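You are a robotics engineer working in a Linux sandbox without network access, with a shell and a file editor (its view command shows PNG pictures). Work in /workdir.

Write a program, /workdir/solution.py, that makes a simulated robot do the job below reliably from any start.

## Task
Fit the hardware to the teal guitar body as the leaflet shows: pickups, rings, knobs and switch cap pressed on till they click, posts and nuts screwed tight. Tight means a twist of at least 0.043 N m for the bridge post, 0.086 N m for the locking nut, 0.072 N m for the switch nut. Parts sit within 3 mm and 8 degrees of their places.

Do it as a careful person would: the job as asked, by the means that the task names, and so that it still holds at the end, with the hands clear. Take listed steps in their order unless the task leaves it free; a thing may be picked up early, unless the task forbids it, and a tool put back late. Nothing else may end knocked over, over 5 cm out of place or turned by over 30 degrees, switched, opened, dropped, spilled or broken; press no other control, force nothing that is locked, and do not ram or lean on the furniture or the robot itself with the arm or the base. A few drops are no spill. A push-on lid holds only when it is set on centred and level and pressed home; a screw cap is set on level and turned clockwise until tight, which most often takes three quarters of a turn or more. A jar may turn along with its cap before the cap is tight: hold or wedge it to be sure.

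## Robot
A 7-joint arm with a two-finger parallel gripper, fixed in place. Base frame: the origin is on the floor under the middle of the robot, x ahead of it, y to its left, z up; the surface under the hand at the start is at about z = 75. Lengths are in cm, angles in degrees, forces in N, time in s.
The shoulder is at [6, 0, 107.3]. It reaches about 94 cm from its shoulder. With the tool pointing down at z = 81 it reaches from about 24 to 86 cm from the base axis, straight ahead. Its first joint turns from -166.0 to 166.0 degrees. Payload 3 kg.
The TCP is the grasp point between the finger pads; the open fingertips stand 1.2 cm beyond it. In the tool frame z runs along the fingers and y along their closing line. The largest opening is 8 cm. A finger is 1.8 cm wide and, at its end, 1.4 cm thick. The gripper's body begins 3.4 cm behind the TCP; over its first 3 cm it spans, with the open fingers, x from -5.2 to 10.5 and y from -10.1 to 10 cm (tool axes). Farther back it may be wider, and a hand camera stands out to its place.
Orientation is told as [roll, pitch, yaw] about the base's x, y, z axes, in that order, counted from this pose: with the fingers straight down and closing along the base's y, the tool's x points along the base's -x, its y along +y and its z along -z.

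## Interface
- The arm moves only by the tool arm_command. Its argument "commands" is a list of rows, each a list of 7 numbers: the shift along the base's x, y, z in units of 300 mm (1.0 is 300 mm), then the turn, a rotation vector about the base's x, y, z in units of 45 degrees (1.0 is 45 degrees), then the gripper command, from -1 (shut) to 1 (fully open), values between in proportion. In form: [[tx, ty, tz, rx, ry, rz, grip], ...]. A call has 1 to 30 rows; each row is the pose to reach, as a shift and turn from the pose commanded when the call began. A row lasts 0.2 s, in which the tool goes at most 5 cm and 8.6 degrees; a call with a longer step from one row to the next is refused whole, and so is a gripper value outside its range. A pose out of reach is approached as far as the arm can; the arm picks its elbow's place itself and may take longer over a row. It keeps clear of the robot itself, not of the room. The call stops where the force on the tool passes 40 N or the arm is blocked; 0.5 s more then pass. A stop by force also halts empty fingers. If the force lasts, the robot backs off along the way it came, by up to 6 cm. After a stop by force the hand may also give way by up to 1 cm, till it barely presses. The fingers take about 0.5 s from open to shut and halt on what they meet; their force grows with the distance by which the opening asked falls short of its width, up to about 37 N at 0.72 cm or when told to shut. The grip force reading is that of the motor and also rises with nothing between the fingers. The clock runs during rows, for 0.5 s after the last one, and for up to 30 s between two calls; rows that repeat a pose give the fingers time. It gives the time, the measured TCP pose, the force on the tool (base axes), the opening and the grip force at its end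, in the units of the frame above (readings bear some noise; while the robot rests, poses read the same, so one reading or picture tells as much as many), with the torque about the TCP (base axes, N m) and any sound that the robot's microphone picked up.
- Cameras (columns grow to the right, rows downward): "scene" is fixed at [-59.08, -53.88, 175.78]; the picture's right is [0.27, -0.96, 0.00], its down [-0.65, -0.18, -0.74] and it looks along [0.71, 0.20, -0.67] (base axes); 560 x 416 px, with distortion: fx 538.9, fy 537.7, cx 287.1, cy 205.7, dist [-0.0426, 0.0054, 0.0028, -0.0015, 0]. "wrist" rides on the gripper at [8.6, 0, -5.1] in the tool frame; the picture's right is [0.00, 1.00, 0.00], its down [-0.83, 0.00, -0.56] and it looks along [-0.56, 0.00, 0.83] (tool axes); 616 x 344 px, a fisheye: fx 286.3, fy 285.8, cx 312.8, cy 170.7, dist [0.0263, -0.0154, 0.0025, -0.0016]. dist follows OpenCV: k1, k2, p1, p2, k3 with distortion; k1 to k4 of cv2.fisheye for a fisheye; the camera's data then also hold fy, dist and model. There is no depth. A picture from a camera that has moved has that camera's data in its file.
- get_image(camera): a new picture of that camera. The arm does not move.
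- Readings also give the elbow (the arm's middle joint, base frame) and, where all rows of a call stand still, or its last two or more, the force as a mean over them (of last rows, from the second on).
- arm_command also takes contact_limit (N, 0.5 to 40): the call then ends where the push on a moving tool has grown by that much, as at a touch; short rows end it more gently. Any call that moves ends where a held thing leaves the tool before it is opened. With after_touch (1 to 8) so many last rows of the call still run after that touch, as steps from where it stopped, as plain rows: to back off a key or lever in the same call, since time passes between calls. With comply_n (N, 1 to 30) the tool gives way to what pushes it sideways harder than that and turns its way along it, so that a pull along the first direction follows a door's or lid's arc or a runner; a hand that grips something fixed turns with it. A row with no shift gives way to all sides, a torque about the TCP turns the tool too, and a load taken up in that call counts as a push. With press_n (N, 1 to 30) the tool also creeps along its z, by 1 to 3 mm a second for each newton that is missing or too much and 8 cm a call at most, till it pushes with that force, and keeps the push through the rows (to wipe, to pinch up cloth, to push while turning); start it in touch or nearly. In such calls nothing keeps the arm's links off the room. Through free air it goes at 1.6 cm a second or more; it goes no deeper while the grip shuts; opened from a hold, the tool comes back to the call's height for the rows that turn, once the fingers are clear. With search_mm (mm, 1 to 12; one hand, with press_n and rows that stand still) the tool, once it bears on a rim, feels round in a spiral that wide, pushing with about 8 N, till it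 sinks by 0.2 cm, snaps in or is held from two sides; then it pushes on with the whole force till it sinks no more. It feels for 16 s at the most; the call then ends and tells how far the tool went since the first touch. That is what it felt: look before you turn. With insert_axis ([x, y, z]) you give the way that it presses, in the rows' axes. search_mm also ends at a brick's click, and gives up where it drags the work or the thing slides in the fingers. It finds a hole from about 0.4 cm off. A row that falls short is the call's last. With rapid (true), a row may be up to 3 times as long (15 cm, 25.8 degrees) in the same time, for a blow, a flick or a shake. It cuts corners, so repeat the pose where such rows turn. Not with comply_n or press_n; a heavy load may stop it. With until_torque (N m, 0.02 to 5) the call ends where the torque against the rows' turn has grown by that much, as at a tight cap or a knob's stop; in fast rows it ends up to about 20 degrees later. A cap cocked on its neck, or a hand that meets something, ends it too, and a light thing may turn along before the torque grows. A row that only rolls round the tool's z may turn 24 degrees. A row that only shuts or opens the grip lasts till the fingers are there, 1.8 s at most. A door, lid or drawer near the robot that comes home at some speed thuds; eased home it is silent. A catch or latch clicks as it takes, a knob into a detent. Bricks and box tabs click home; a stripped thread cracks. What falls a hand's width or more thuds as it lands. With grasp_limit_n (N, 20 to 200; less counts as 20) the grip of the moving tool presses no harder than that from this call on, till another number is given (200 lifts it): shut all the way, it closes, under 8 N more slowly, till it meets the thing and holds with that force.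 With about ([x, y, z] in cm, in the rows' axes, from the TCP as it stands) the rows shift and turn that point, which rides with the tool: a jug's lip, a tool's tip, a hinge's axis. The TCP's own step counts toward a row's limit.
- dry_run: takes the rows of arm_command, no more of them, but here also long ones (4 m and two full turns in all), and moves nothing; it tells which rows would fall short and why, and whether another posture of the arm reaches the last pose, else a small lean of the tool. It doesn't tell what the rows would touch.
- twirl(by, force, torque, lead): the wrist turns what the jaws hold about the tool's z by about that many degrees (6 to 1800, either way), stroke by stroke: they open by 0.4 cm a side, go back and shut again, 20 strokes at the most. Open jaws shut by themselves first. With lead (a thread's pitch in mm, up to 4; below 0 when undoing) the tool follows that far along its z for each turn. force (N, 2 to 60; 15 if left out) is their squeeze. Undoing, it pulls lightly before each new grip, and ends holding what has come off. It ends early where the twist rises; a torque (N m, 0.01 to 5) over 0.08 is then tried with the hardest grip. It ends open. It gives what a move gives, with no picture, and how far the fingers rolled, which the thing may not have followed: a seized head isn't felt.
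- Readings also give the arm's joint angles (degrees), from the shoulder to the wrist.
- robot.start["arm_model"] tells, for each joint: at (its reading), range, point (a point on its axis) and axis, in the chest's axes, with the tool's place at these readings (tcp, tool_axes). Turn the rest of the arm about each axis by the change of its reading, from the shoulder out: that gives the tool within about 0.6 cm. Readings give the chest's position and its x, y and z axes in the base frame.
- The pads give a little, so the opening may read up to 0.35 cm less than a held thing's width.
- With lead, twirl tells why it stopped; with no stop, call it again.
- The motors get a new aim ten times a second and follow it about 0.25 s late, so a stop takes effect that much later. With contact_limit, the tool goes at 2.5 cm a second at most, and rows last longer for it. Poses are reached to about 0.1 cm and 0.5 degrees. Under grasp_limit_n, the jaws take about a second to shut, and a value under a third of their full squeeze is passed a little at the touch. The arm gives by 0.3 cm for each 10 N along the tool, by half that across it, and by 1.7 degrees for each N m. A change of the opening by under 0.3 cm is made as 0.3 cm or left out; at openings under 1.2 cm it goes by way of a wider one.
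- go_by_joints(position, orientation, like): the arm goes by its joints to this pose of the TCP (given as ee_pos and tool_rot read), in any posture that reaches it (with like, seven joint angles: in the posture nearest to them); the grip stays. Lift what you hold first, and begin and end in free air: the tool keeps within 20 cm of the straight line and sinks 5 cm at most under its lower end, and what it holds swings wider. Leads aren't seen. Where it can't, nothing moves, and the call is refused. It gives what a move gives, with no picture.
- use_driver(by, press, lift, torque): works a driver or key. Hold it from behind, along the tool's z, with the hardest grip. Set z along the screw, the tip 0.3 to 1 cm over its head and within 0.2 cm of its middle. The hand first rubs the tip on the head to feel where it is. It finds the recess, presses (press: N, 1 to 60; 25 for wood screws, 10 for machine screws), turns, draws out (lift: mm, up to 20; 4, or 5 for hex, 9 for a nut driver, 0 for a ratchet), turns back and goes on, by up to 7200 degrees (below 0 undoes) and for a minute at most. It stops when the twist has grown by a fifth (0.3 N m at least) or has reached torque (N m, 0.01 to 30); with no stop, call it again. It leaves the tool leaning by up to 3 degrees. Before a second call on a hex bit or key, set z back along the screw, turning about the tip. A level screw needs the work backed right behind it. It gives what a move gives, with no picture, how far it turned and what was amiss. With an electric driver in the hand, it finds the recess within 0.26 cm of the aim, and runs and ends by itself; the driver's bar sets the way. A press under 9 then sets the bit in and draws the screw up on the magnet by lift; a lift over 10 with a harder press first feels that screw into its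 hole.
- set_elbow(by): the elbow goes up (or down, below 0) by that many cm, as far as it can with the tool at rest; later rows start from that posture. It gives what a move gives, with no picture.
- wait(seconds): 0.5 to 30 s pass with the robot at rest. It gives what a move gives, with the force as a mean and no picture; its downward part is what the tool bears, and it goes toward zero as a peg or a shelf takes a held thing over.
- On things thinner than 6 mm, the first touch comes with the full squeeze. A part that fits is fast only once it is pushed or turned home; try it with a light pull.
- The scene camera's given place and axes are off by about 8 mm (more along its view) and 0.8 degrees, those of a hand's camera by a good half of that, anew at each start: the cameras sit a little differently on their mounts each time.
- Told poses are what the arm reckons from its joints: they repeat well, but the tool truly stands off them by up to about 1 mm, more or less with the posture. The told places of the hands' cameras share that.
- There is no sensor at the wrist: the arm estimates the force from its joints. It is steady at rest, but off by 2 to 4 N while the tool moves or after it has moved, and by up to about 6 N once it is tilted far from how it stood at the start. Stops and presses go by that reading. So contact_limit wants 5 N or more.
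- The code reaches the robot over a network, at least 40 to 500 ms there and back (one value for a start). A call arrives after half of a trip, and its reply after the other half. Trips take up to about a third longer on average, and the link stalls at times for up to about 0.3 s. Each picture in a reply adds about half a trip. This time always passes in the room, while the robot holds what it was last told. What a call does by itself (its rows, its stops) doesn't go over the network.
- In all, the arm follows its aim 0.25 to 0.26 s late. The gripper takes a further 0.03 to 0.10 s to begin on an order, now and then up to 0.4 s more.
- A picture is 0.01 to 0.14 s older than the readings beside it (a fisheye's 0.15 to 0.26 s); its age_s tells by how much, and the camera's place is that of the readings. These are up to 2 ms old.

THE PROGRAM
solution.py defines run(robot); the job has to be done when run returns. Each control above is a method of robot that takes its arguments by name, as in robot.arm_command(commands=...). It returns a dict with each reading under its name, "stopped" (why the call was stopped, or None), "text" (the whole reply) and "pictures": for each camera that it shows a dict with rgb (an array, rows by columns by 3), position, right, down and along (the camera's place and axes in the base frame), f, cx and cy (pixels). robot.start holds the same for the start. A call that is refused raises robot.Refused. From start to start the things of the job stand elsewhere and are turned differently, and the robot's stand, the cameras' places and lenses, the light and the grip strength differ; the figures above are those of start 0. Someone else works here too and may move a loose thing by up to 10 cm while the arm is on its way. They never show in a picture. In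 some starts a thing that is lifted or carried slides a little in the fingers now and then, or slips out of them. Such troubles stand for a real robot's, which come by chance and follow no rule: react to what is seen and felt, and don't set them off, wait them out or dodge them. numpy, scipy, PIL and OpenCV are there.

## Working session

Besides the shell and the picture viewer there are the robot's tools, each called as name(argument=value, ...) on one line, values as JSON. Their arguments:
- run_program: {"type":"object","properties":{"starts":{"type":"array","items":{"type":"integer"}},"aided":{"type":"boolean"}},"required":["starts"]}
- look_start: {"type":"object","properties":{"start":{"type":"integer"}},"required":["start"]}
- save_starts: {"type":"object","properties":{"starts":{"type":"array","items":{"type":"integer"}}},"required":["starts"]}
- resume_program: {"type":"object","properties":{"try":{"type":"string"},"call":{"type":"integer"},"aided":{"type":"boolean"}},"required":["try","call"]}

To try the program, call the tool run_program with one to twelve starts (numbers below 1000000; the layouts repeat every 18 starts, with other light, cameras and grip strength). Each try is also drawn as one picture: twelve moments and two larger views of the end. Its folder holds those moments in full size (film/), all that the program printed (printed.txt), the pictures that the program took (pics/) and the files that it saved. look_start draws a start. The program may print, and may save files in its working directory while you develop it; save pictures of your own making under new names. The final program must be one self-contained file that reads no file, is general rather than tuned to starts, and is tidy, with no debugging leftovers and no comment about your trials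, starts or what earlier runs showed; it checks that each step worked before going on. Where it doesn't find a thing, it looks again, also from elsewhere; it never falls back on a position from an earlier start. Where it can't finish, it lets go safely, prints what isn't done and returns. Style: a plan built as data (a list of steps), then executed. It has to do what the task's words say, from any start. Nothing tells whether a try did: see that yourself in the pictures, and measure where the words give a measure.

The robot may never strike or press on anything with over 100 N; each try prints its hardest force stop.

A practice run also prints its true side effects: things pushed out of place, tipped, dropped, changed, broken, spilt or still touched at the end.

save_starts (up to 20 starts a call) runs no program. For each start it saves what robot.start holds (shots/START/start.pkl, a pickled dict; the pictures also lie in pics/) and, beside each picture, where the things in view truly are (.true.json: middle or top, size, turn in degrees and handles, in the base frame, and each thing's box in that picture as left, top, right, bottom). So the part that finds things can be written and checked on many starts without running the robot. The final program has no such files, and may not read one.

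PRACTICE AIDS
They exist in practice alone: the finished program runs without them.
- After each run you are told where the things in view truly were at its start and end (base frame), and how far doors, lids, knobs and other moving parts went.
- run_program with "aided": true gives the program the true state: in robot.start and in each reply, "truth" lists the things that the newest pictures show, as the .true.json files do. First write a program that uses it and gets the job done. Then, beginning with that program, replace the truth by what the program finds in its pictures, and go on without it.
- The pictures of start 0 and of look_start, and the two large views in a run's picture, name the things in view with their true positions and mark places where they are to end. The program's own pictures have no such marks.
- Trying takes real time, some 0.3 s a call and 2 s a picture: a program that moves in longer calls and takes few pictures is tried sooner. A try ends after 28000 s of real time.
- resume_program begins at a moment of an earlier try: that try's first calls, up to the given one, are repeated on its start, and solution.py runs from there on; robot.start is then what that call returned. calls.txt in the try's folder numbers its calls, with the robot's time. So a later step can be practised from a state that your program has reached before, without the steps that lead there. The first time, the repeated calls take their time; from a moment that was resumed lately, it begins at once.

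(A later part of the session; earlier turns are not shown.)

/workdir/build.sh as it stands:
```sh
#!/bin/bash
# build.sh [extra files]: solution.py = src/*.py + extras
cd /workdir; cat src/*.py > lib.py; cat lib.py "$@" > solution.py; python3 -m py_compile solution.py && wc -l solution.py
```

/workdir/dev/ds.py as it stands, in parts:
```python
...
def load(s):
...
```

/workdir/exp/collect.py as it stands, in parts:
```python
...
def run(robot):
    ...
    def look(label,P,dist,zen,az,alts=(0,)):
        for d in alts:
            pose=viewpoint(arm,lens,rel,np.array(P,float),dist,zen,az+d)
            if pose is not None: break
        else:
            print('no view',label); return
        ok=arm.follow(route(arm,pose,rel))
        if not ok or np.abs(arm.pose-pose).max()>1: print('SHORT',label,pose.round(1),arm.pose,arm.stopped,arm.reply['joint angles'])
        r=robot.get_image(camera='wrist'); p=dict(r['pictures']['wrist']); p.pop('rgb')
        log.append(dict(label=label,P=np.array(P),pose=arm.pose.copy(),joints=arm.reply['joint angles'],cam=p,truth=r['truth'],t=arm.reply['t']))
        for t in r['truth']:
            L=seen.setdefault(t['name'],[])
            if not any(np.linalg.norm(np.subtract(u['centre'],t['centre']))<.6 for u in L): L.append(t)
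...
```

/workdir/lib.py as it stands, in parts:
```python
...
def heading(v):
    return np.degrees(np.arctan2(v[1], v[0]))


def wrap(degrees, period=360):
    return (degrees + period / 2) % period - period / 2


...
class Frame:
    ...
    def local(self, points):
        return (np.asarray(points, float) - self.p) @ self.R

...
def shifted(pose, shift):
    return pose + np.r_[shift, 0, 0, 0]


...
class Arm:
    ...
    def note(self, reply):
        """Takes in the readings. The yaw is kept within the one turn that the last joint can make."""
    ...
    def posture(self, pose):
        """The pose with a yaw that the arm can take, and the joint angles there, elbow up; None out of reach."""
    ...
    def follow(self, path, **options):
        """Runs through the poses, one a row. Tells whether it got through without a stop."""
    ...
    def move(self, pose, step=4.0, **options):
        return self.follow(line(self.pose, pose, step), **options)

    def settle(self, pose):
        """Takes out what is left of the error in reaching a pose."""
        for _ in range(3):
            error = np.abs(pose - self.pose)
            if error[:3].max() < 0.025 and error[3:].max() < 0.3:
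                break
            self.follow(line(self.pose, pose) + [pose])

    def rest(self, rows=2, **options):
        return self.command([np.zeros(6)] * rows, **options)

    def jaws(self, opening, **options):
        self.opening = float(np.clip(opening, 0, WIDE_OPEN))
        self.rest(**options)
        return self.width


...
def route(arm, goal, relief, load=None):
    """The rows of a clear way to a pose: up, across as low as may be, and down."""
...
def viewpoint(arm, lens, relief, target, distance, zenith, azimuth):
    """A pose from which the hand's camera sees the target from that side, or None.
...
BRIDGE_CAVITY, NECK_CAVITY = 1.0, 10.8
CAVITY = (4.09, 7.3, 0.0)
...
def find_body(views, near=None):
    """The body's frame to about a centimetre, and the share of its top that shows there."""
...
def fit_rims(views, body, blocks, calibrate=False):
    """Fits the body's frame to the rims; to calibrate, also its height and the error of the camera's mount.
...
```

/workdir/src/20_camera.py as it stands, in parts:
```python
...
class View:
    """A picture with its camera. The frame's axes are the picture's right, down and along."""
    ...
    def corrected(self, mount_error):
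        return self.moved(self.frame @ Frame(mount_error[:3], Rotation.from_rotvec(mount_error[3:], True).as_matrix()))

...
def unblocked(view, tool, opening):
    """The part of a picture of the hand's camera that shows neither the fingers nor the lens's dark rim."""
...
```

View /workdir/pics/m.png

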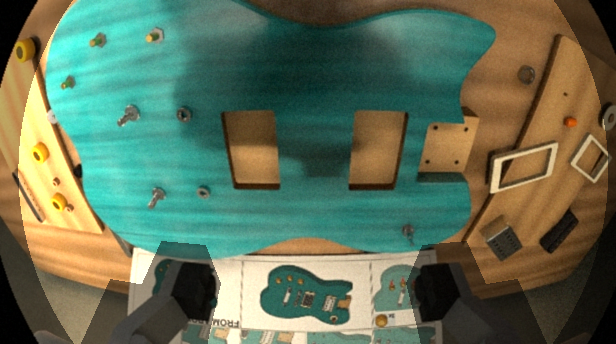

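```bash
cd /workdir; python3 - <<'E'
import pickle
s=open('exp/collect.py').read()
s=s.replace("    seen={}\n","    seen={}; cal=[]\n").replace("p.pop('rgb')\n","p.pop('rgb')\n        v=View(r['pictures']['wrist']); v.usable=unblocked(v,arm.tool,arm.opening); cal.append(v)\n")
s+='''    b,m,n=fit_rims(cal[1:6],find_body(cal[:1],B)[0],BL,True)
    Mech(arm,rel,lens,b,m,seen).go(KEY[robot.start['ee_pos'][0]])
    print('.\\n'*60)
BL={x:[CAVITY] for x in (BRIDGE_CAVITY,NECK_CAVITY)}
KEY=%r
'''%{pickle.load(open(f'shots/{s}/start.pkl','rb'))['ee_pos'][0]:s for s in range(18)}
open('exp/collect2.py','w').write(s); print(s[-330:])
E
cat > exp/mech1.py <<'E'

def short(r): return ' | '.join(l.replace('the commanded pose','cp').replace('the force on the tool','F')[:75] for l in r['text'].split('\n') if not l.startswith(('elbow','chest','ft_force','grip_force','stops so'))).replace(', ',',')
class Mech:
    def __init__(s,arm,rel,lens,b,m,seen): s.a=arm; s.rel=rel; s.lens=lens; s.b=b; s.m=m; s.N=seen
    def P(s,tag): print(tag,short(s.a.reply))
    def travel(s,pose):
        pose=s.a.posture(np.array(pose,float))[0]; s.a.follow(route(s.a,pose,s.rel)); s.a.settle(pose)
        if np.abs(s.a.pose-pose).max()>.3: s.P('SHORT %s'%pose.round(2))
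        return pose
    def track(s):
        s.travel(viewpoint(s.a,s.lens,s.rel,s.b((3,0,0)),17,25,s.b.yaw+100)); r=s.a.robot.get_image(camera='wrist')
        v=View(r['pictures']['wrist']).corrected(s.m); v.usable=unblocked(v,s.a.tool,s.a.opening)
        b,_,n=fit_rims([v],s.b,BL); print('track',s.b.local(b.p).round(2),round(b.yaw-s.b.yaw,2),n); s.b=b
    def truth(s,name,near):
        r=s.a.robot.get_image(camera='wrist'); L=[t for t in r['truth'] if t['name']==name]
        t=min(L,key=lambda t:np.linalg.norm(np.subtract(t['centre'],near))) if L else None
        if t: print('  TRUE',name,t['centre'],t['yaw'],t['tilt'],t['foot_top_z'],'in body',s.b.local(t['centre']).round(2))
        return t
    def pick(s,name,i,w,tip,yaw=None):
        t=s.N[name][i]; a=s.a; a.jaws(w+1.6)
        for _ in range(2):
            y=t['yaw']+90 if yaw is None else yaw; bear=heading(np.array(t['centre'])); y=bear+wrap(y-bear-30,180)+30
            s.travel([*t['centre'][:2],t['foot_top_z'][0]+tip+1.2+3,0,0,y]); u=s.truth(name,t['centre']) or t
            if u['centre']==t['centre']: break
            t=u
        pose=shifted(a.pose,-3*Z); pose[:2]=t['centre'][:2]
        a.move(pose,.6,contact_limit=6); a.settle(pose)
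        if yaw is not None:
            a.jaws(0,grasp_limit_n=20); a.jaws(w+1.2); pose[5]+=90; a.move(pose); a.settle(pose)
        a.jaws(0,grasp_limit_n=200); a.rest(); s.P('pick '+name); s.h=a.pose[2]-t['foot_top_z'][0]; s.w=w; s.name=name
    def over(s,x,y,z,yaw):
        s.S=s.b((x,y,z)); s.travel([*s.b((x,y,z+s.h+.3)),0,0,yaw]); s.P('over')
    def down(s,d,step=.1):
        s.a.move(shifted(s.a.pose,-d*Z),step,contact_limit=5); s.P('down h=%.2f'%s.hh())
    def hh(s): return s.a.pose[2]-s.h-s.b.p[2]
    def still(s,**k): s.a.rest(3,**k); s.P('%s h=%.2f'%(k,s.hh()))
    def press(s,seq=(10,14,18,22,26,30),**k):
        s.a.sounds=[]
        for f in seq:
            s.still(press_n=f,**k)
            if s.a.sounds or s.a.stopped: break
    def twirl(s,**k):
        s.a.note(s.a.robot.twirl(**k)); s.a.opening=s.a.width; s.P('twirl %s h=%.2f'%(k,s.hh())); return s.a.stopped
    def screw(s,torque,lead,strip=()):
        for i in range(5):
            if s.twirl(by=720,force=15,torque=torque,lead=lead): break
        for q in strip:
            s.twirl(by=60,force=40,torque=q,lead=lead)
            if 'crack' in s.a.reply['text']: break
    def pull(s):
        a=s.a; p=a.pose.copy(); a.jaws(0); a.rest(3); s.P('before pull'); a.move(shifted(a.pose,.6*Z),.1,contact_limit=5); a.rest(3); s.P('pull'); a.move(p,.2)
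    def out(s):
        s.a.jaws(s.w+.8); s.a.move(shifted(s.a.pose,6*Z),1.5); s.truth(s.name,s.S)
    def tail(s):
        s.track(); s.pick('tailpiece',0,1.8,.2); s.over(-8.6,0,2.2,s.b.yaw-90+90); s.down(2.4)
        if s.hh()>.8: s.still(press_n=5,search_mm=3)
        s.out()
    def lock(s,i,y,strip=(),search=False):
        s.track(); s.pick('locking nut',i,1.6,.3,0); s.over(-8.6,y,2.2,s.b.yaw-45); s.down(1.5)
        if search: s.still(press_n=5,search_mm=2)
        s.screw(.12,.8,strip); s.out()
    def post(s,i,y,strip=()):
        s.track(); s.pick('bridge post',i,1.8,.3,0); s.over(-3.8,y,.55,s.b.yaw-45); s.down(1.)
        if s.hh()>.42: s.still(press_n=5,search_mm=3)
        s.screw(.085,.5,strip); s.out()
    def pickup(s,name,x,**k):
        s.track(); s.pick(name,0,3.8,1.6); s.over(x,0,0,s.b.yaw); s.down(1.7); s.press(**k); s.pull(); s.out()
    def go(s,k):
        print('EXP',k)
        if k==5:
            s.tail(); s.lock(0,4.1); s.lock(1,-4.1,search=True)
        if k==1:
            s.tail(); s.lock(0,4.1,(.15,.2,.25,.3,.4,.6))
        if k==3:
            s.post(0,3.7,(.1,.13,.16,.2,.25,.3,.4,.6))
        if k in(4,8):
            s.track(); s.pick('switch plate',0,3.4,-.15,0); s.over(15,-8.4,2.3,s.b.yaw); s.down(2.7,.15)
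            if s.hh()>.3: s.still(press_n=3,search_mm=3)
            s.out(); s.track(); s.pick('switch nut',0,1.8,.15,-60); s.over(15,-8.4,2.3,s.b.yaw-45); s.down(2.5,.15)
            if s.hh()>.76: s.still(press_n=5,search_mm=3)
            s.screw(.11,.8,(.15,.2,.3,.5) if k==8 else ()); s.out()
        if k==9:
            s.pickup('chrome pickup',10.8); s.pickup('black pickup',1,comply_n=5)
        if k==14:
            for i,t in enumerate(s.N['control knob']):
                if t['tilt']==0:
                    s.track(); s.pick('control knob',i,2.5,.4,0); s.over(*((-5,9.8),(-10.2,10.4),(-14.8,7.6))[i],1.15,s.b.yaw-90+70*i); s.down(1.5)
                    if s.hh()>.7: s.still(press_n=5,search_mm=3)
                    s.press(); s.pull(); s.out()
        if k==6:
            s.post(0,3.7); s.post(1,-3.7); s.track(); s.pick('bridge',0,1.3,.2); s.over(-3.8,0,2.2,s.b.yaw); s.down(2.4)
            if s.hh()>1.5: s.still(press_n=5,search_mm=3)
            s.out()
E
./build.sh exp/collect2.py exp/mech1.py
```

```text
    Mech(arm,rel,lens,b,m,seen).go(KEY[robot.start['ee_pos'][0]])
    print('.\n'*60)
BL={x:[CAVITY] for x in (BRIDGE_CAVITY,NECK_CAVITY)}
KEY={44.79: 0, 48.17: 1, 4.74: 2, 43.64: 3, 36.92: 4, 42.05: 5, 45.4: 6, 47.78: 7, 37.25: 8, 30.84: 9, 51.71: 10, 33.85: 11, 26.89: 12, 39.88: 13, 37.73: 14, 28.81: 15, 42.41: 16, 52.03: 17}

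622 solution.py
```

run_program(starts=[1,3,4,5,6,8,9,14,2,7,10,11], aided=true)

```text
start 1: the program ran to its end; ended at 739 s after 196 calls; force stops 0; side effects: none; picture: runs/013_start1/film.png
truly, at the start (base frame, cm): teal guitar body middle [62.6, 7.5, 78.2], turned -90.0 degrees; tailpiece middle [75.7, -33.4, 76.7], turned -82.0 degrees; bridge middle [69.7, -29.5, 76.8], turned -91.0 degrees; switch plate middle [55.1, 46.0, 77.2], turned -87.0 degrees; bridge post middle [69.8, -19.5, 75.9], turned -144.0 degrees; bridge post middle [76.3, -22.4, 77.1], turned 0.0 degrees; locking nut middle [59.9, -17.0, 75.6], turned 53.0 degrees; locking nut middle [53.1, -29.1, 76.7], turned 69.0 degrees; chrome pickup middle [73.3, 38.3, 77.2], turned -87.0 degrees; black pickup middle [77.3, 47.5, 77.2], turned -32.0 degrees; pickup ring middle [60.3, 41.3, 76.5], turned 126.0 degrees; pickup ring middle [54.8, 50.2, 76.4], turned 78.0 degrees; switch nut middle [54.1, 33.4, 76.5], turned -16.0 degrees; switch cap middle [73.9, 30.9, 75.5], turned -144.0 degrees; control knob middle [49.7, -20.8, 76.8], turned -70.0 degrees; control knob middle [59.4, -26.1, 76.8], turned 50.0 degrees
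truly, at the end (base frame, cm): teal guitar body middle [62.4, 7.5, 78.2], turned -90.0 degrees; tailpiece middle [62.3, -2.1, 79.7], turned -1.0 degrees; bridge middle [69.7, -29.5, 76.8], turned -91.0 degrees; bridge post middle [69.8, -19.5, 75.9], turned -144.0 degrees; bridge post middle [76.3, -22.4, 77.1], turned 0.0 degrees; locking nut middle [58.3, -2.2, 81.3], turned -2.0 degrees; locking nut middle [53.1, -29.1, 76.7], turned 69.0 degrees; black pickup middle [77.3, 47.5, 77.2], turned -32.0 degrees; pickup ring middle [60.3, 41.3, 76.5], turned 126.0 degrees; switch nut middle [54.1, 33.4, 76.5], turned -16.0 degrees; control knob middle [49.7, -20.8, 76.8], turned -70.0 degrees; control knob middle [59.4, -26.1, 76.8], turned 50.0 degrees; control knob middle [57.8, -31.0, 76.8], turned -77.0 degrees; hardware rack middle [62.2, -28.5, 76.0], turned -91.0 degrees; leaflet middle [89.4, 10.0, 88.3], turned -90.0 degrees
2] | grip_width: 2.52 | joint angles: [31.1,25.7,-31.0,131.2,28.6,29.2,113.4] | fingers rolled: 720.0 | strokes: 5
twirl {'by': 720, 'force': 15, 'torque': 0.12, 'lead': 0.8} h=1.46 t: 658.6 | ee_pos: [58.27,-2.18,82.05] | tool_rot: [0.4,-0.4,-19.9] | mean force: [1.12,0.18,-1.27] | torque: [0.06,0.09,0.12] | grip_width: 2.52 | joint angles: [10.8,22.0,-12.0,132.7,10.9,25.6,9.7] | fingers rolled: 215.0 | strokes: 4 | stopped: the twist at the wrist rose to the torque asked for
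twirl {'by': 60, 'force': 40, 'torque': 0.15, 'lead': 0.8} h=1.47 t: 673.9 | ee_pos: [58.31,-2.17,82.06] | tool_rot: [0.3,0.0,-79.8] | mean force: [1.43,0.97,-1.23] | torque: [0.02,0.18,-0.01] | grip_width: 2.5 | joint angles: [18.4,23.0,-19.1,132.1,16.7,26.7,65.6] | fingers rolled: 60.0 | strokes: 3
twirl {'by': 60, 'force': 40, 'torque': 0.2, 'lead': 0.8} h=1.48 t: 681.2 | ee_pos: [58.3,-2.21,82.07] | tool_rot: [0.0,0.4,-139.6] | mean force: [0.04,-0.89,-1.2] | torque: [0.24,0.19,0.03] | grip_width: 2.5 | joint angles: [29.9,25.2,-29.8,131.5,26.8,28.6,118.2] | fingers rolled: 60.0 | strokes: 1
twirl {'by': 60, 'force': 40, 'torque': 0.25, 'lead': 0.8} h=1.49 t: 695.2 | ee_pos: [58.28,-2.2,82.08] | tool_rot: [0.0,0.3,-138.3] | mean force: [1.22,-0.62,-1.73] | torque: [0.11,0.12,0.06] | grip_width: 2.5 | joint angles: [29.5,25.1,-29.4,131.5,26.4,28.6,117.3] | fingers rolled: 60.0 | strokes: 1
twirl {'by': 60, 'force': 40, 'torque': 0.3, 'lead': 0.8} h=1.47 t: 708.9 | ee_pos: [58.29,-2.19,82.06] | tool_rot: [0.0,0.3,-137.3] | mean force: [1.76,0.21,-1.71] | torque: [0.01,0.25,0.06] | grip_width: 2.5 | joint angles: [29.2,25.1,-29.1,131.5,25.9,28.5,116.6] | fingers rolled: 60.0 | strokes: 1
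twirl {'by': 60, 'force': 40, 'torque': 0.4, 'lead': 0.8} h=1.48 t: 722.5 | ee_pos: [58.26,-2.22,82.07] | tool_rot: [0.0,0.3,-136.2] | mean force: [1.08,1.39,-0.53] | torque: [-0.05,0.19,0.03] | grip_width: 2.5 | joint angles: [28.7,24.9,-28.7,131.6,25.7,28.4,115.6] | fingers rolled: 60.0 | strokes: 1
twirl {'by': 60, 'force': 40, 'torque': 0.6, 'lead': 0.8} h=1.47 t: 734.8 | ee_pos: [58.22,-2.26,82.06] | tool_rot: [0.0,0.3,-141.2] | mean force: [1.03,0.06,-2.05] | torque: [0.13,0.2,0.2] | grip_width: 2.5 | joint angles: [31.5,25.6,-31.4,131.5,28.2,28.9,118.9] | fingers rolled: 60.0 | strokes: 1
  TRUE locking nut [58.3, -2.2, 81.3] -2.0 0 [80.7, 81.9] in body [-8.7   4.19  2.1 ]
.
.
.
.
.
.
.
.
.
.
.
.
.
.
.
.
.
.
.
.
.
.
.
.
.
.
.
.
.
.
.
.
.
.
.
.
.
.
.
.
.
.
.
.
.
.
.
.
.
.
.
.
.
.
.
.
.
.
.
.

start 3: the program crashed; ended at 343 s after 124 calls; force stops 0; side effects: none; picture: runs/013_start3/film.png
truly, at the start (base frame, cm): teal guitar body middle [57.6, 12.5, 78.2], turned -90.0 degrees; tailpiece middle [66.0, -26.4, 76.7], turned -90.0 degrees; bridge middle [51.4, -31.0, 75.6], turned -24.0 degrees; switch plate middle [47.8, 48.8, 77.2], turned -81.0 degrees; bridge post middle [69.4, -20.2, 77.1], turned -133.0 degrees; bridge post middle [46.7, -13.5, 77.1], turned 168.0 degrees; locking nut middle [59.6, -23.2, 76.7], turned 89.0 degrees; locking nut middle [44.7, -17.1, 76.7], turned 14.0 degrees; chrome pickup middle [68.9, 42.7, 77.2], turned -108.0 degrees; black pickup middle [67.6, 54.5, 77.2], turned 154.0 degrees; pickup ring middle [57.2, 41.6, 76.5], turned -81.0 degrees; pickup ring middle [53.4, 51.3, 76.5], turned 159.0 degrees; switch nut middle [45.4, 51.0, 76.5], turned -107.0 degrees; switch cap middle [61.1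, 55.9, 75.5], turned 78.0 degrees; control knob middle [71.9, -30.3, 76.3], turned 159.0 degrees; control knob middle [53.9, -14.8, 76.8], turned -145.0 degrees
truly, at the end (base frame, cm): teal guitar body middle [57.6, 12.5, 78.2], turned -90.0 degrees; tailpiece middle [66.0, -26.4, 76.7], turned -90.0 degrees; switch plate middle [47.8, 48.8, 77.2], turned -81.0 degrees; bridge post middle [69.4, -20.2, 77.1], turned -133.0 degrees; chrome pickup middle [68.9, 42.7, 77.2], turned -108.0 degrees; black pickup middle [67.6, 54.5, 77.2], turned 154.0 degrees; pickup ring middle [57.2, 41.6, 76.5], turned -81.0 degrees; pickup ring middle [53.4, 51.3, 76.5], turned 159.0 degrees; switch nut middle [45.4, 51.0, 76.5], turned -107.0 degrees; switch cap middle [61.1, 55.9, 75.5], turned 78.0 degrees; control knob middle [71.9, -30.3, 76.3], turned 159.0 degrees; pickup rack middle [56.9, 45.8, 76.3], turned -81.0 degrees
SHORT black pickup [ 67.9  55.4  88.4   0.  -10.   71.5] [ 65.41  53.99  86.25   0.2    4.1  -29.5 ] None [44.5, 77.4, -13.1, 23.9, 17.0, 80.7, 68.0]
Traceback (most recent call last):
  File "solution.py", line 522, in run
    look(t['name'],t['centre'],15 if max(t['size'])<4 else 17,30,bear+az,A)
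    ~~~~^^^^^^^^^^^^^^^^^^^^^^^^^^^^^^^^^^^^^^^^^^^^^^^^^^^^^^^^^^^^^^^^^^^
  File "solution.py", line 502, in look
    ok=arm.follow(route(arm,pose,rel))
  File "solution.py", line 252, in follow
    self.command(rows, **options)
    ~~~~~~~~~~~~^^^^^^^^^^^^^^^^^
  File "solution.py", line 238, in command
    return self.note(self.robot.arm_command(commands=[[*map(float, row), grip] for row in rows], **options))
                     ~~~~~~~~~~~~~~~~~~~~~~^^^^^^^^^^^^^^^^^^^^^^^^^^^^^^^^^^^^^^^^^^^^^^^^^^^^^^^^^^^^^^^^
Refused: row 1 steps farther than a row can; nothing moved

start 4: the program ran to its end; ended at 457 s after 195 calls; force stops 3, the hardest at 47 N; side effects: none; picture: runs/013_start4/film.png
truly, at the start (base frame, cm): teal guitar body middle [52.6, 7.5, 78.2], turned -90.0 degrees; tailpiece middle [50.5, -35.1, 76.6], turned 4.0 degrees; bridge middle [53.9, -18.9, 76.8], turned -120.0 degrees; switch plate middle [44.0, 45.9, 77.2], turned -96.0 degrees; bridge post middle [38.7, -22.4, 76.0], turned -2.0 degrees; bridge post middle [39.0, -29.2, 76.0], turned 58.0 degrees; locking nut middle [45.8, -32.9, 76.7], turned 87.0 degrees; locking nut middle [70.7, -22.4, 75.6], turned 51.0 degrees; chrome pickup middle [61.2, 33.9, 77.2], turned 25.0 degrees; black pickup middle [57.7, 47.0, 77.2], turned -147.0 degrees; pickup ring middle [51.2, 36.4, 76.5], turned -96.0 degrees; pickup ring middle [45.5, 46.6, 76.5], turned 102.0 degrees; switch nut middle [36.2, 46.0, 75.4], turned 88.0 degrees; switch cap middle [41.1, 32.9, 75.5], turned -88.0 degrees; control knob middle [61.9, -22.8, 76.8], turned 11.0 degrees; control knob middle [57.1, -35.5, 76.2], turned 4.0 degrees
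truly, at the end (base frame, cm): teal guitar body middle [52.6, 7.5, 78.2], turned -90.0 degrees; tailpiece middle [50.5, -35.1, 76.6], turned 4.0 degrees; bridge middle [53.9, -18.9, 76.8], turned -120.0 degrees; switch plate middle [61.1, 21.3, 79.3], turned -95.0 degrees; bridge post middle [38.7, -22.4, 76.0], turned -2.0 degrees; bridge post middle [39.0, -29.2, 76.0], turned 58.0 degrees; locking nut middle [45.8, -32.9, 76.7], turned 87.0 degrees; locking nut middle [70.7, -22.4, 75.6], turned 51.0 degrees; chrome pickup middle [60.3, 35.2, 77.2], turned 23.0 degrees; black pickup middle [57.3, 48.3, 77.2], turned -149.0 degrees; pickup ring middle [50.5, 37.8, 76.5], turned -97.0 degrees; pickup ring middle [45.1, 48.2, 76.5], turned 99.0 degrees; switch nut middle [36.2, 46.0, 75.4], turned 88.0 degrees; switch cap middle [41.1, 31.6, 75.5], turned -89.0 degrees; control knob middle [61.9, -22.8, 76.8], turned 11.0 degrees; control knob middle [57.1, -35.5, 76.2], turned 4.0 degrees
l's z of: [230.0,-180.0] | stopped in row 16: F changed by as much as was asked; cp now lies on the ro
{'press_n': 3, 'search_mm': 3} h=0.73 t: 377.4 | ee_pos: [60.89,21.58,80.92] | tool_rot: [0.1,-0.1,90.8] | mean force: [-0.47,-0.74,3.71] | torque: [-0.01,0.04,0.0] | grip_width: 3.25 | joint angles: [41.6,32.8,-19.6,117.4,19.9,33.0,-82.7] | joints allow a turn about the tool's z of: [230.0,-170.0] | the tool went since the first touch: [0.16,-0.02,-0.01] | stopped in row 3: it sank and bears again,or is held from two sides; cp is
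  TRUE switch plate [61.0, 21.3, 79.3] -95.0 0 [79.2, 79.4] in body [14.74 -8.66  0.16]
track [ 0.02 -0.02  0.  ] 0.08 85
  TRUE switch nut [36.2, 46.0, 75.4] 88.0 180 [75.0, 75.7] in body [39.67 15.89 -3.74]
pick switch nut t: 419.1 | ee_pos: [36.54,46.13,77.31] | tool_rot: [-0.4,0.5,-150.0] | mean force: [0.21,-1.96,23.28] | torque: [-0.32,-0.47,-0.16] | grip_width: 0.0 | joint angles: [43.9,32.3,11.1,124.8,-14.6,23.5,-143.3] | joints allow a turn about the tool's z of: [310.0,-90.0]
over t: 431.2 | ee_pos: [60.79,21.65,84.14] | tool_rot: [-0.2,-0.1,45.8] | torque: [-0.03,-0.05,-0.05] | grip_width: 0.0 | joint angles: [42.6,28.5,-20.8,118.5,16.8,35.5,-35.5] | joints allow a turn about the tool's z of: [180.0,-220.0]
down h=1.20 t: 434.5 | ee_pos: [60.76,21.65,82.65] | tool_rot: [-0.2,-0.1,45.8] | torque: [0.02,0.06,0.05] | grip_width: 0.0 | joint angles: [41.8,30.3,-19.9,118.3,17.6,34.1,-36.0] | joints allow a turn about the tool's z of: [180.0,-220.0] | stopped in row 13: F changed by as much as was asked; cp now lies on the ro
{'press_n': 5, 'search_mm': 3} h=1.22 t: 451.6 | ee_pos: [60.37,21.79,82.67] | tool_rot: [-0.4,0.0,41.9] | mean force: [-0.56,-0.46,5.44] | torque: [-0.08,0.1,-0.02] | grip_width: 0.0 | joint angles: [41.6,29.9,-19.3,118.9,16.7,33.6,-31.2] | joints allow a turn about the tool's z of: [180.0,-220.0] | the tool went since the first touch: [-0.38,0.13,-0.01]
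twirl {'by': 720, 'force': 15, 'torque': 0.11, 'lead': 0.8} h=1.22 t: 453.8 | ee_pos: [60.29,21.81,82.67] | tool_rot: [-0.2,0.1,43.0] | mean force: [1.13,-0.87,1.18] | torque: [0.03,0.09,-0.07] | grip_width: 0.0 | joint angles: [41.4,29.7,-19.0,119.0,16.5,33.8,-32.2] | fingers rolled: 0.0 | strokes: 0 | stopped: the jaws are shut,and hold nothing
  TRUE switch nut [36.2, 46.0, 75.4] 88.0 180 [75.0, 75.7] in body [39.67 15.89 -3.74]
.
.
.
.
.
.
.
.
.
.
.
.
.
.
.
.
.
.
.
.
.
.
.
.
.
.
.
.
.
.
.
.
.
.
.
.
.
.
.
.
.
.
.
.
.
.
.
.
.
.
.
.
.
.
.
.
.
.
.
.

start 5: the program ran to its end; ended at 593 s after 224 calls; force stops 5, the hardest at 50 N; side effects: none; picture: runs/013_start5/film.png
truly, at the start (base frame, cm): teal guitar body middle [42.6, 12.5, 78.2], turned -90.0 degrees; tailpiece middle [31.2, -18.3, 76.7], turned -31.0 degrees; bridge middle [51.0, -21.8, 76.8], turned -90.0 degrees; switch plate middle [34.9, 50.3, 77.2], turned -89.0 degrees; bridge post middle [57.4, -15.6, 77.1], turned -113.0 degrees; bridge post middle [46.8, -28.3, 77.1], turned -157.0 degrees; locking nut middle [41.1, -28.7, 76.7], turned 101.0 degrees; locking nut middle [39.2, -11.5, 75.6], turned 56.0 degrees; chrome pickup middle [54.0, 40.0, 77.2], turned 125.0 degrees; black pickup middle [54.7, 53.4, 77.2], turned 103.0 degrees; pickup ring middle [44.5, 39.8, 76.5], turned -178.0 degrees; pickup ring middle [40.3, 53.5, 76.5], turned -10.0 degrees; switch nut middle [33.5, 40.8, 76.5], turned 151.0 degrees; switch cap middle [33.6, 55.3, 75.5], turned 89.0 degrees; control knob middle [53.6, -25.1, 76.8], turned 98.0 degrees; control knob middle [51.2, -17.8, 76.8], turned 50.0 degrees
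truly, at the end (base frame, cm): teal guitar body middle [42.3, 12.7, 78.2], turned -90.0 degrees; tailpiece middle [42.3, 3.1, 79.7], turned -1.0 degrees; bridge middle [50.9, -21.7, 76.8], turned -91.0 degrees; switch plate middle [34.9, 50.3, 77.2], turned -89.0 degrees; bridge post middle [57.4, -15.7, 77.1], turned -114.0 degrees; bridge post middle [46.5, -28.1, 77.1], turned -158.0 degrees; locking nut middle [38.1, 3.0, 81.8], turned -81.0 degrees; locking nut middle [46.3, 3.0, 81.3], turned 9.0 degrees; chrome pickup middle [54.0, 40.0, 77.2], turned 125.0 degrees; black pickup middle [54.7, 53.4, 77.2], turned 103.0 degrees; pickup ring middle [44.5, 39.8, 76.5], turned -178.0 degrees; pickup ring middle [40.3, 53.5, 76.5], turned -10.0 degrees; control knob middle [53.4, -25.0, 76.8], turned 97.0 degrees; control knob middle [51.2, -17.7, 76.8], turned 49.0 degrees; control knob middle [35.0, -30.4, 75.7], turned -76.0 degrees; leaflet middle [69.7, 13.4, 88.3], turned -91.0 degrees
5.0, 76.2] in body [-23.12   2.84  -3.63]
pick locking nut t: 441.9 | ee_pos: [39.12,-11.53,76.53] | tool_rot: [-0.3,-0.2,90.3] | mean force: [1.42,0.19,-1.15] | torque: [-0.02,0.2,0.12] | grip_width: 1.5 | joint angles: [-61.9,21.1,28.3,156.1,-63.0,10.7,-63.0] | joints allow a turn about the tool's z of: [280.0,-150.0]
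over t: 449.4 | ee_pos: [46.3,2.96,83.24] | tool_rot: [-0.2,0.2,44.4] | torque: [-0.31,0.02,0.09] | grip_width: 1.5 | joint angles: [-105.1,-17.3,117.2,152.9,39.6,24.1,-68.2] | joints allow a turn about the tool's z of: [210.0,-160.0]
down h=2.14 t: 451.0 | ee_pos: [46.37,2.94,82.9] | tool_rot: [-0.2,0.2,44.4] | torque: [-0.15,0.0,0.11] | grip_width: 1.5 | joint angles: [-106.6,-17.9,118.9,152.6,40.9,23.9,-69.2] | joints allow a turn about the tool's z of: [210.0,-160.0] | stopped in row 5: F changed by as much as was asked; cp now lies on the row
{'press_n': 5, 'search_mm': 2} h=2.04 t: 453.6 | ee_pos: [46.15,2.79,82.8] | tool_rot: [-0.2,0.2,44.4] | mean force: [-0.05,1.18,3.17] | torque: [-0.02,0.04,0.18] | grip_width: 1.5 | joint angles: [-106.8,-17.9,119.1,152.9,41.2,23.6,-69.6] | joints allow a turn about the tool's z of: [210.0,-160.0] | the tool went since the first touch: [-0.23,-0.14,-0.11] | stopped in row 3: F passed its limit at 40 N (the readings are from after t
twirl {'by': 720, 'force': 15, 'torque': 0.12, 'lead': 0.8} h=1.85 t: 491.7 | ee_pos: [46.42,3.02,82.61] | tool_rot: [-0.2,-0.4,-136.4] | mean force: [-0.2,0.28,-1.36] | torque: [-0.07,-0.18,0.1] | grip_width: 2.5 | joint angles: [-88.3,-47.4,103.8,148.1,73.2,48.4,92.0] | fingers rolled: 720.0 | strokes: 5
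twirl {'by': 720, 'force': 15, 'torque': 0.12, 'lead': 0.8} h=1.64 t: 538.0 | ee_pos: [46.38,3.0,82.4] | tool_rot: [-0.6,0.0,-136.7] | mean force: [-0.43,0.54,-1.98] | torque: [-0.03,-0.1,0.14] | grip_width: 2.5 | joint angles: [-89.0,-47.0,104.3,148.0,73.8,48.3,91.7] | fingers rolled: 720.0 | strokes: 5
twirl {'by': 720, 'force': 15, 'torque': 0.12, 'lead': 0.8} h=1.45 t: 590.7 | ee_pos: [46.35,3.06,82.21] | tool_rot: [0.1,0.9,-75.0] | mean force: [1.03,0.89,-0.14] | torque: [-0.09,0.0,0.23] | grip_width: 2.52 | joint angles: [-91.8,-40.3,107.0,148.6,70.0,42.2,31.4] | fingers rolled: 675.0 | strokes: 6 | stopped: the twist at the wrist rose to the torque asked for
  TRUE locking nut [46.3, 3.0, 81.3] 9.0 0 [80.7, 81.9] in body [-8.53 -4.07  2.07]
.
.
.
.
.
.
.
.
.
.
.
.
.
.
.
.
.
.
.
.
.
.
.
.
.
.
.
.
.
.
.
.
.
.
.
.
.
.
.
.
.
.
.
.
.
.
.
.
.
.
.
.
.
.
.
.
.
.
.
.

start 6: the program crashed; ended at 270 s after 122 calls; force stops 0; side effects: none; picture: runs/013_start6/film.png
truly, at the start (base frame, cm): teal guitar body middle [38.9, 42.5, 78.2], turned -45.0 degrees; tailpiece middle [80.0, 23.2, 76.7], turned 134.0 degrees; bridge middle [71.1, 24.9, 76.8], turned -48.0 degrees; switch plate middle [7.3, 65.8, 77.2], turned -48.0 degrees; bridge post middle [59.4, 26.2, 77.1], turned -14.0 degrees; bridge post middle [62.5, 7.3, 77.1], turned 97.0 degrees; locking nut middle [71.2, 29.5, 76.7], turned -66.0 degrees; locking nut middle [67.5, 33.2, 76.7], turned -89.0 degrees; chrome pickup middle [29.6, 72.1, 77.2], turned 77.0 degrees; black pickup middle [19.5, 81.4, 77.2], turned 38.0 degrees; pickup ring middle [20.8, 64.8, 76.5], turned 76.0 degrees; pickup ring middle [8.8, 73.1, 76.3], turned -70.0 degrees; switch nut middle [11.9, 61.9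, 76.5], turned 65.0 degrees; switch cap middle [6.3, 59.6, 76.7], turned 39.0 degrees; control knob middle [64.0, 18.6, 76.8], turned -127.0 degrees; control knob middle [56.4, 9.8, 76.8], turned -38.0 degrees
truly, at the end (base frame, cm): teal guitar body middle [38.9, 42.5, 78.2], turned -45.0 degrees; switch plate middle [7.3, 65.8, 77.2], turned -48.0 degrees; bridge post middle [62.5, 7.3, 77.1], turned 97.0 degrees; chrome pickup middle [29.6, 72.1, 77.2], turned 77.0 degrees; black pickup middle [19.5, 81.4, 77.2], turned 38.0 degrees; pickup ring middle [20.8, 64.8, 76.5], turned 76.0 degrees; pickup ring middle [8.8, 73.1, 76.3], turned -70.0 degrees; switch nut middle [11.9, 61.9, 76.5], turned 65.0 degrees; switch cap middle [6.3, 59.6, 76.7], turned 39.0 degrees; control knob middle [56.4, 9.8, 76.8], turned -38.0 degrees; pickup rack middle [16.6, 68.2, 76.3], turned -48.0 degrees; leaflet middle [57.4, 61.3, 88.3], turned -47.0 degrees
Traceback (most recent call last):
  File "solution.py", line 522, in run
    look(t['name'],t['centre'],15 if max(t['size'])<4 else 17,30,bear+az,A)
    ~~~~^^^^^^^^^^^^^^^^^^^^^^^^^^^^^^^^^^^^^^^^^^^^^^^^^^^^^^^^^^^^^^^^^^^
  File "solution.py", line 502, in look
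    ok=arm.follow(route(arm,pose,rel))
  File "solution.py", line 252, in follow
    self.command(rows, **options)
    ~~~~~~~~~~~~^^^^^^^^^^^^^^^^^
  File "solution.py", line 238, in command
    return self.note(self.robot.arm_command(commands=[[*map(float, row), grip] for row in rows], **options))
                     ~~~~~~~~~~~~~~~~~~~~~~^^^^^^^^^^^^^^^^^^^^^^^^^^^^^^^^^^^^^^^^^^^^^^^^^^^^^^^^^^^^^^^^
Refused: row 1 steps farther than a row can; nothing moved

start 8: the program ran to its end; ended at 632 s after 198 calls; force stops 0; side effects: none; picture: runs/013_start8/film.png
truly, at the start (base frame, cm): teal guitar body middle [42.6, -2.5, 78.2], turned -90.0 degrees; tailpiece middle [57.8, -45.2, 75.5], turned 111.0 degrees; bridge middle [34.8, -36.8, 76.8], turned -112.0 degrees; switch plate middle [31.7, 35.3, 77.2], turned -79.0 degrees; bridge post middle [44.3, -32.1, 77.1], turned 155.0 degrees; bridge post middle [40.1, -28.3, 77.1], turned -20.0 degrees; locking nut middle [32.3, -45.5, 75.6], turned 66.0 degrees; locking nut middle [45.9, -26.4, 75.8], turned -178.0 degrees; chrome pickup middle [56.2, 31.1, 77.1], turned 163.0 degrees; black pickup middle [49.1, 38.5, 77.2], turned -79.0 degrees; pickup ring middle [41.3, 28.4, 76.5], turned -79.0 degrees; pickup ring middle [39.7, 36.6, 76.5], turned -79.0 degrees; switch nut middle [28.9, 31.7, 76.5], turned -112.0 degrees; switch cap middle [48.1, 29.4, 76.7], turned 16.0 degrees; control knob middle [44.8, -44.0, 76.8], turned 56.0 degrees; control knob middle [49.2, -33.0, 76.8], turned 171.0 degrees
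truly, at the end (base frame, cm): teal guitar body middle [42.6, -2.5, 78.2], turned -90.0 degrees; tailpiece middle [57.8, -45.2, 75.5], turned 111.0 degrees; bridge middle [34.8, -36.8, 76.8], turned -112.0 degrees; switch plate middle [51.1, 11.3, 79.3], turned -79.0 degrees; bridge post middle [44.3, -32.1, 77.1], turned 155.0 degrees; bridge post middle [40.1, -28.3, 77.1], turned -20.0 degrees; locking nut middle [32.3, -45.5, 75.6], turned 66.0 degrees; locking nut middle [45.9, -26.4, 75.8], turned -178.0 degrees; chrome pickup middle [56.2, 31.1, 77.1], turned 163.0 degrees; black pickup middle [49.1, 38.4, 77.2], turned -79.0 degrees; pickup ring middle [41.3, 28.3, 76.5], turned -79.0 degrees; pickup ring middle [39.7, 36.6, 76.5], turned -79.0 degrees; switch nut middle [51.1, 11.3, 79.7], turned 65.0 degrees; switch cap middle [48.1, 29.4, 76.7], turned 16.0 degrees; control knob middle [44.8, -44.0, 76.8], turned 56.0 degrees; control knob middle [49.2, -33.0, 76.8], turned 171.0 degrees
5, 'torque': 0.11, 'lead': 0.8} h=0.25 t: 532.6 | ee_pos: [51.09,11.45,80.94] | tool_rot: [-1.1,1.1,43.0] | mean force: [-1.55,-0.35,0.35] | torque: [0.05,-0.22,-0.03] | grip_width: 2.83 | joint angles: [15.5,17.1,-1.2,143.2,-3.4,20.1,-25.5] | fingers rolled: 720.0 | strokes: 6
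twirl {'by': 720, 'force': 15, 'torque': 0.11, 'lead': 0.8} h=0.09 t: 580.3 | ee_pos: [51.08,11.45,80.78] | tool_rot: [-1.7,1.6,42.6] | mean force: [-2.23,0.48,-0.15] | torque: [-0.05,-0.22,-0.05] | grip_width: 2.83 | joint angles: [19.1,17.4,-4.4,143.1,-2.6,20.2,-25.2] | fingers rolled: 720.0 | strokes: 6
twirl {'by': 720, 'force': 15, 'torque': 0.11, 'lead': 0.8} h=0.09 t: 591.6 | ee_pos: [51.07,11.44,80.78] | tool_rot: [-1.3,1.0,34.5] | mean force: [-1.71,0.56,-0.24] | torque: [0.0,-0.23,-0.08] | grip_width: 2.83 | joint angles: [19.7,17.4,-4.9,143.2,-0.4,19.9,-19.1] | fingers rolled: 2.0 | strokes: 2 | stopped: the twist at the wrist rose to the torque asked for
twirl {'by': 60, 'force': 40, 'torque': 0.15, 'lead': 0.8} h=0.08 t: 602.5 | ee_pos: [51.08,11.44,80.77] | tool_rot: [-1.3,1.0,30.2] | mean force: [-0.67,0.59,1.42] | torque: [-0.17,-0.1,-0.07] | grip_width: 2.79 | joint angles: [20.2,17.5,-5.3,143.1,0.4,20.1,-15.4] | fingers rolled: 2.0 | strokes: 2 | stopped: the twist at the wrist rose to the torque asked for
twirl {'by': 60, 'force': 40, 'torque': 0.2, 'lead': 0.8} h=0.08 t: 613.4 | ee_pos: [51.07,11.44,80.77] | tool_rot: [-1.2,0.8,23.7] | mean force: [-1.87,-0.69,0.61] | torque: [0.13,-0.25,-0.09] | grip_width: 2.79 | joint angles: [21.1,17.5,-6.0,143.1,1.5,20.2,-9.8] | fingers rolled: 2.0 | strokes: 2 | stopped: the twist at the wrist rose to the torque asked for
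twirl {'by': 60, 'force': 40, 'torque': 0.3, 'lead': 0.8} h=0.07 t: 621.2 | ee_pos: [51.09,11.46,80.76] | tool_rot: [-1.2,-1.0,-36.6] | mean force: [-1.61,1.13,-1.36] | torque: [-0.09,-0.21,-0.04] | grip_width: 2.81 | joint angles: [27.6,17.8,-11.7,143.1,6.0,19.9,47.4] | fingers rolled: 60.0 | strokes: 1
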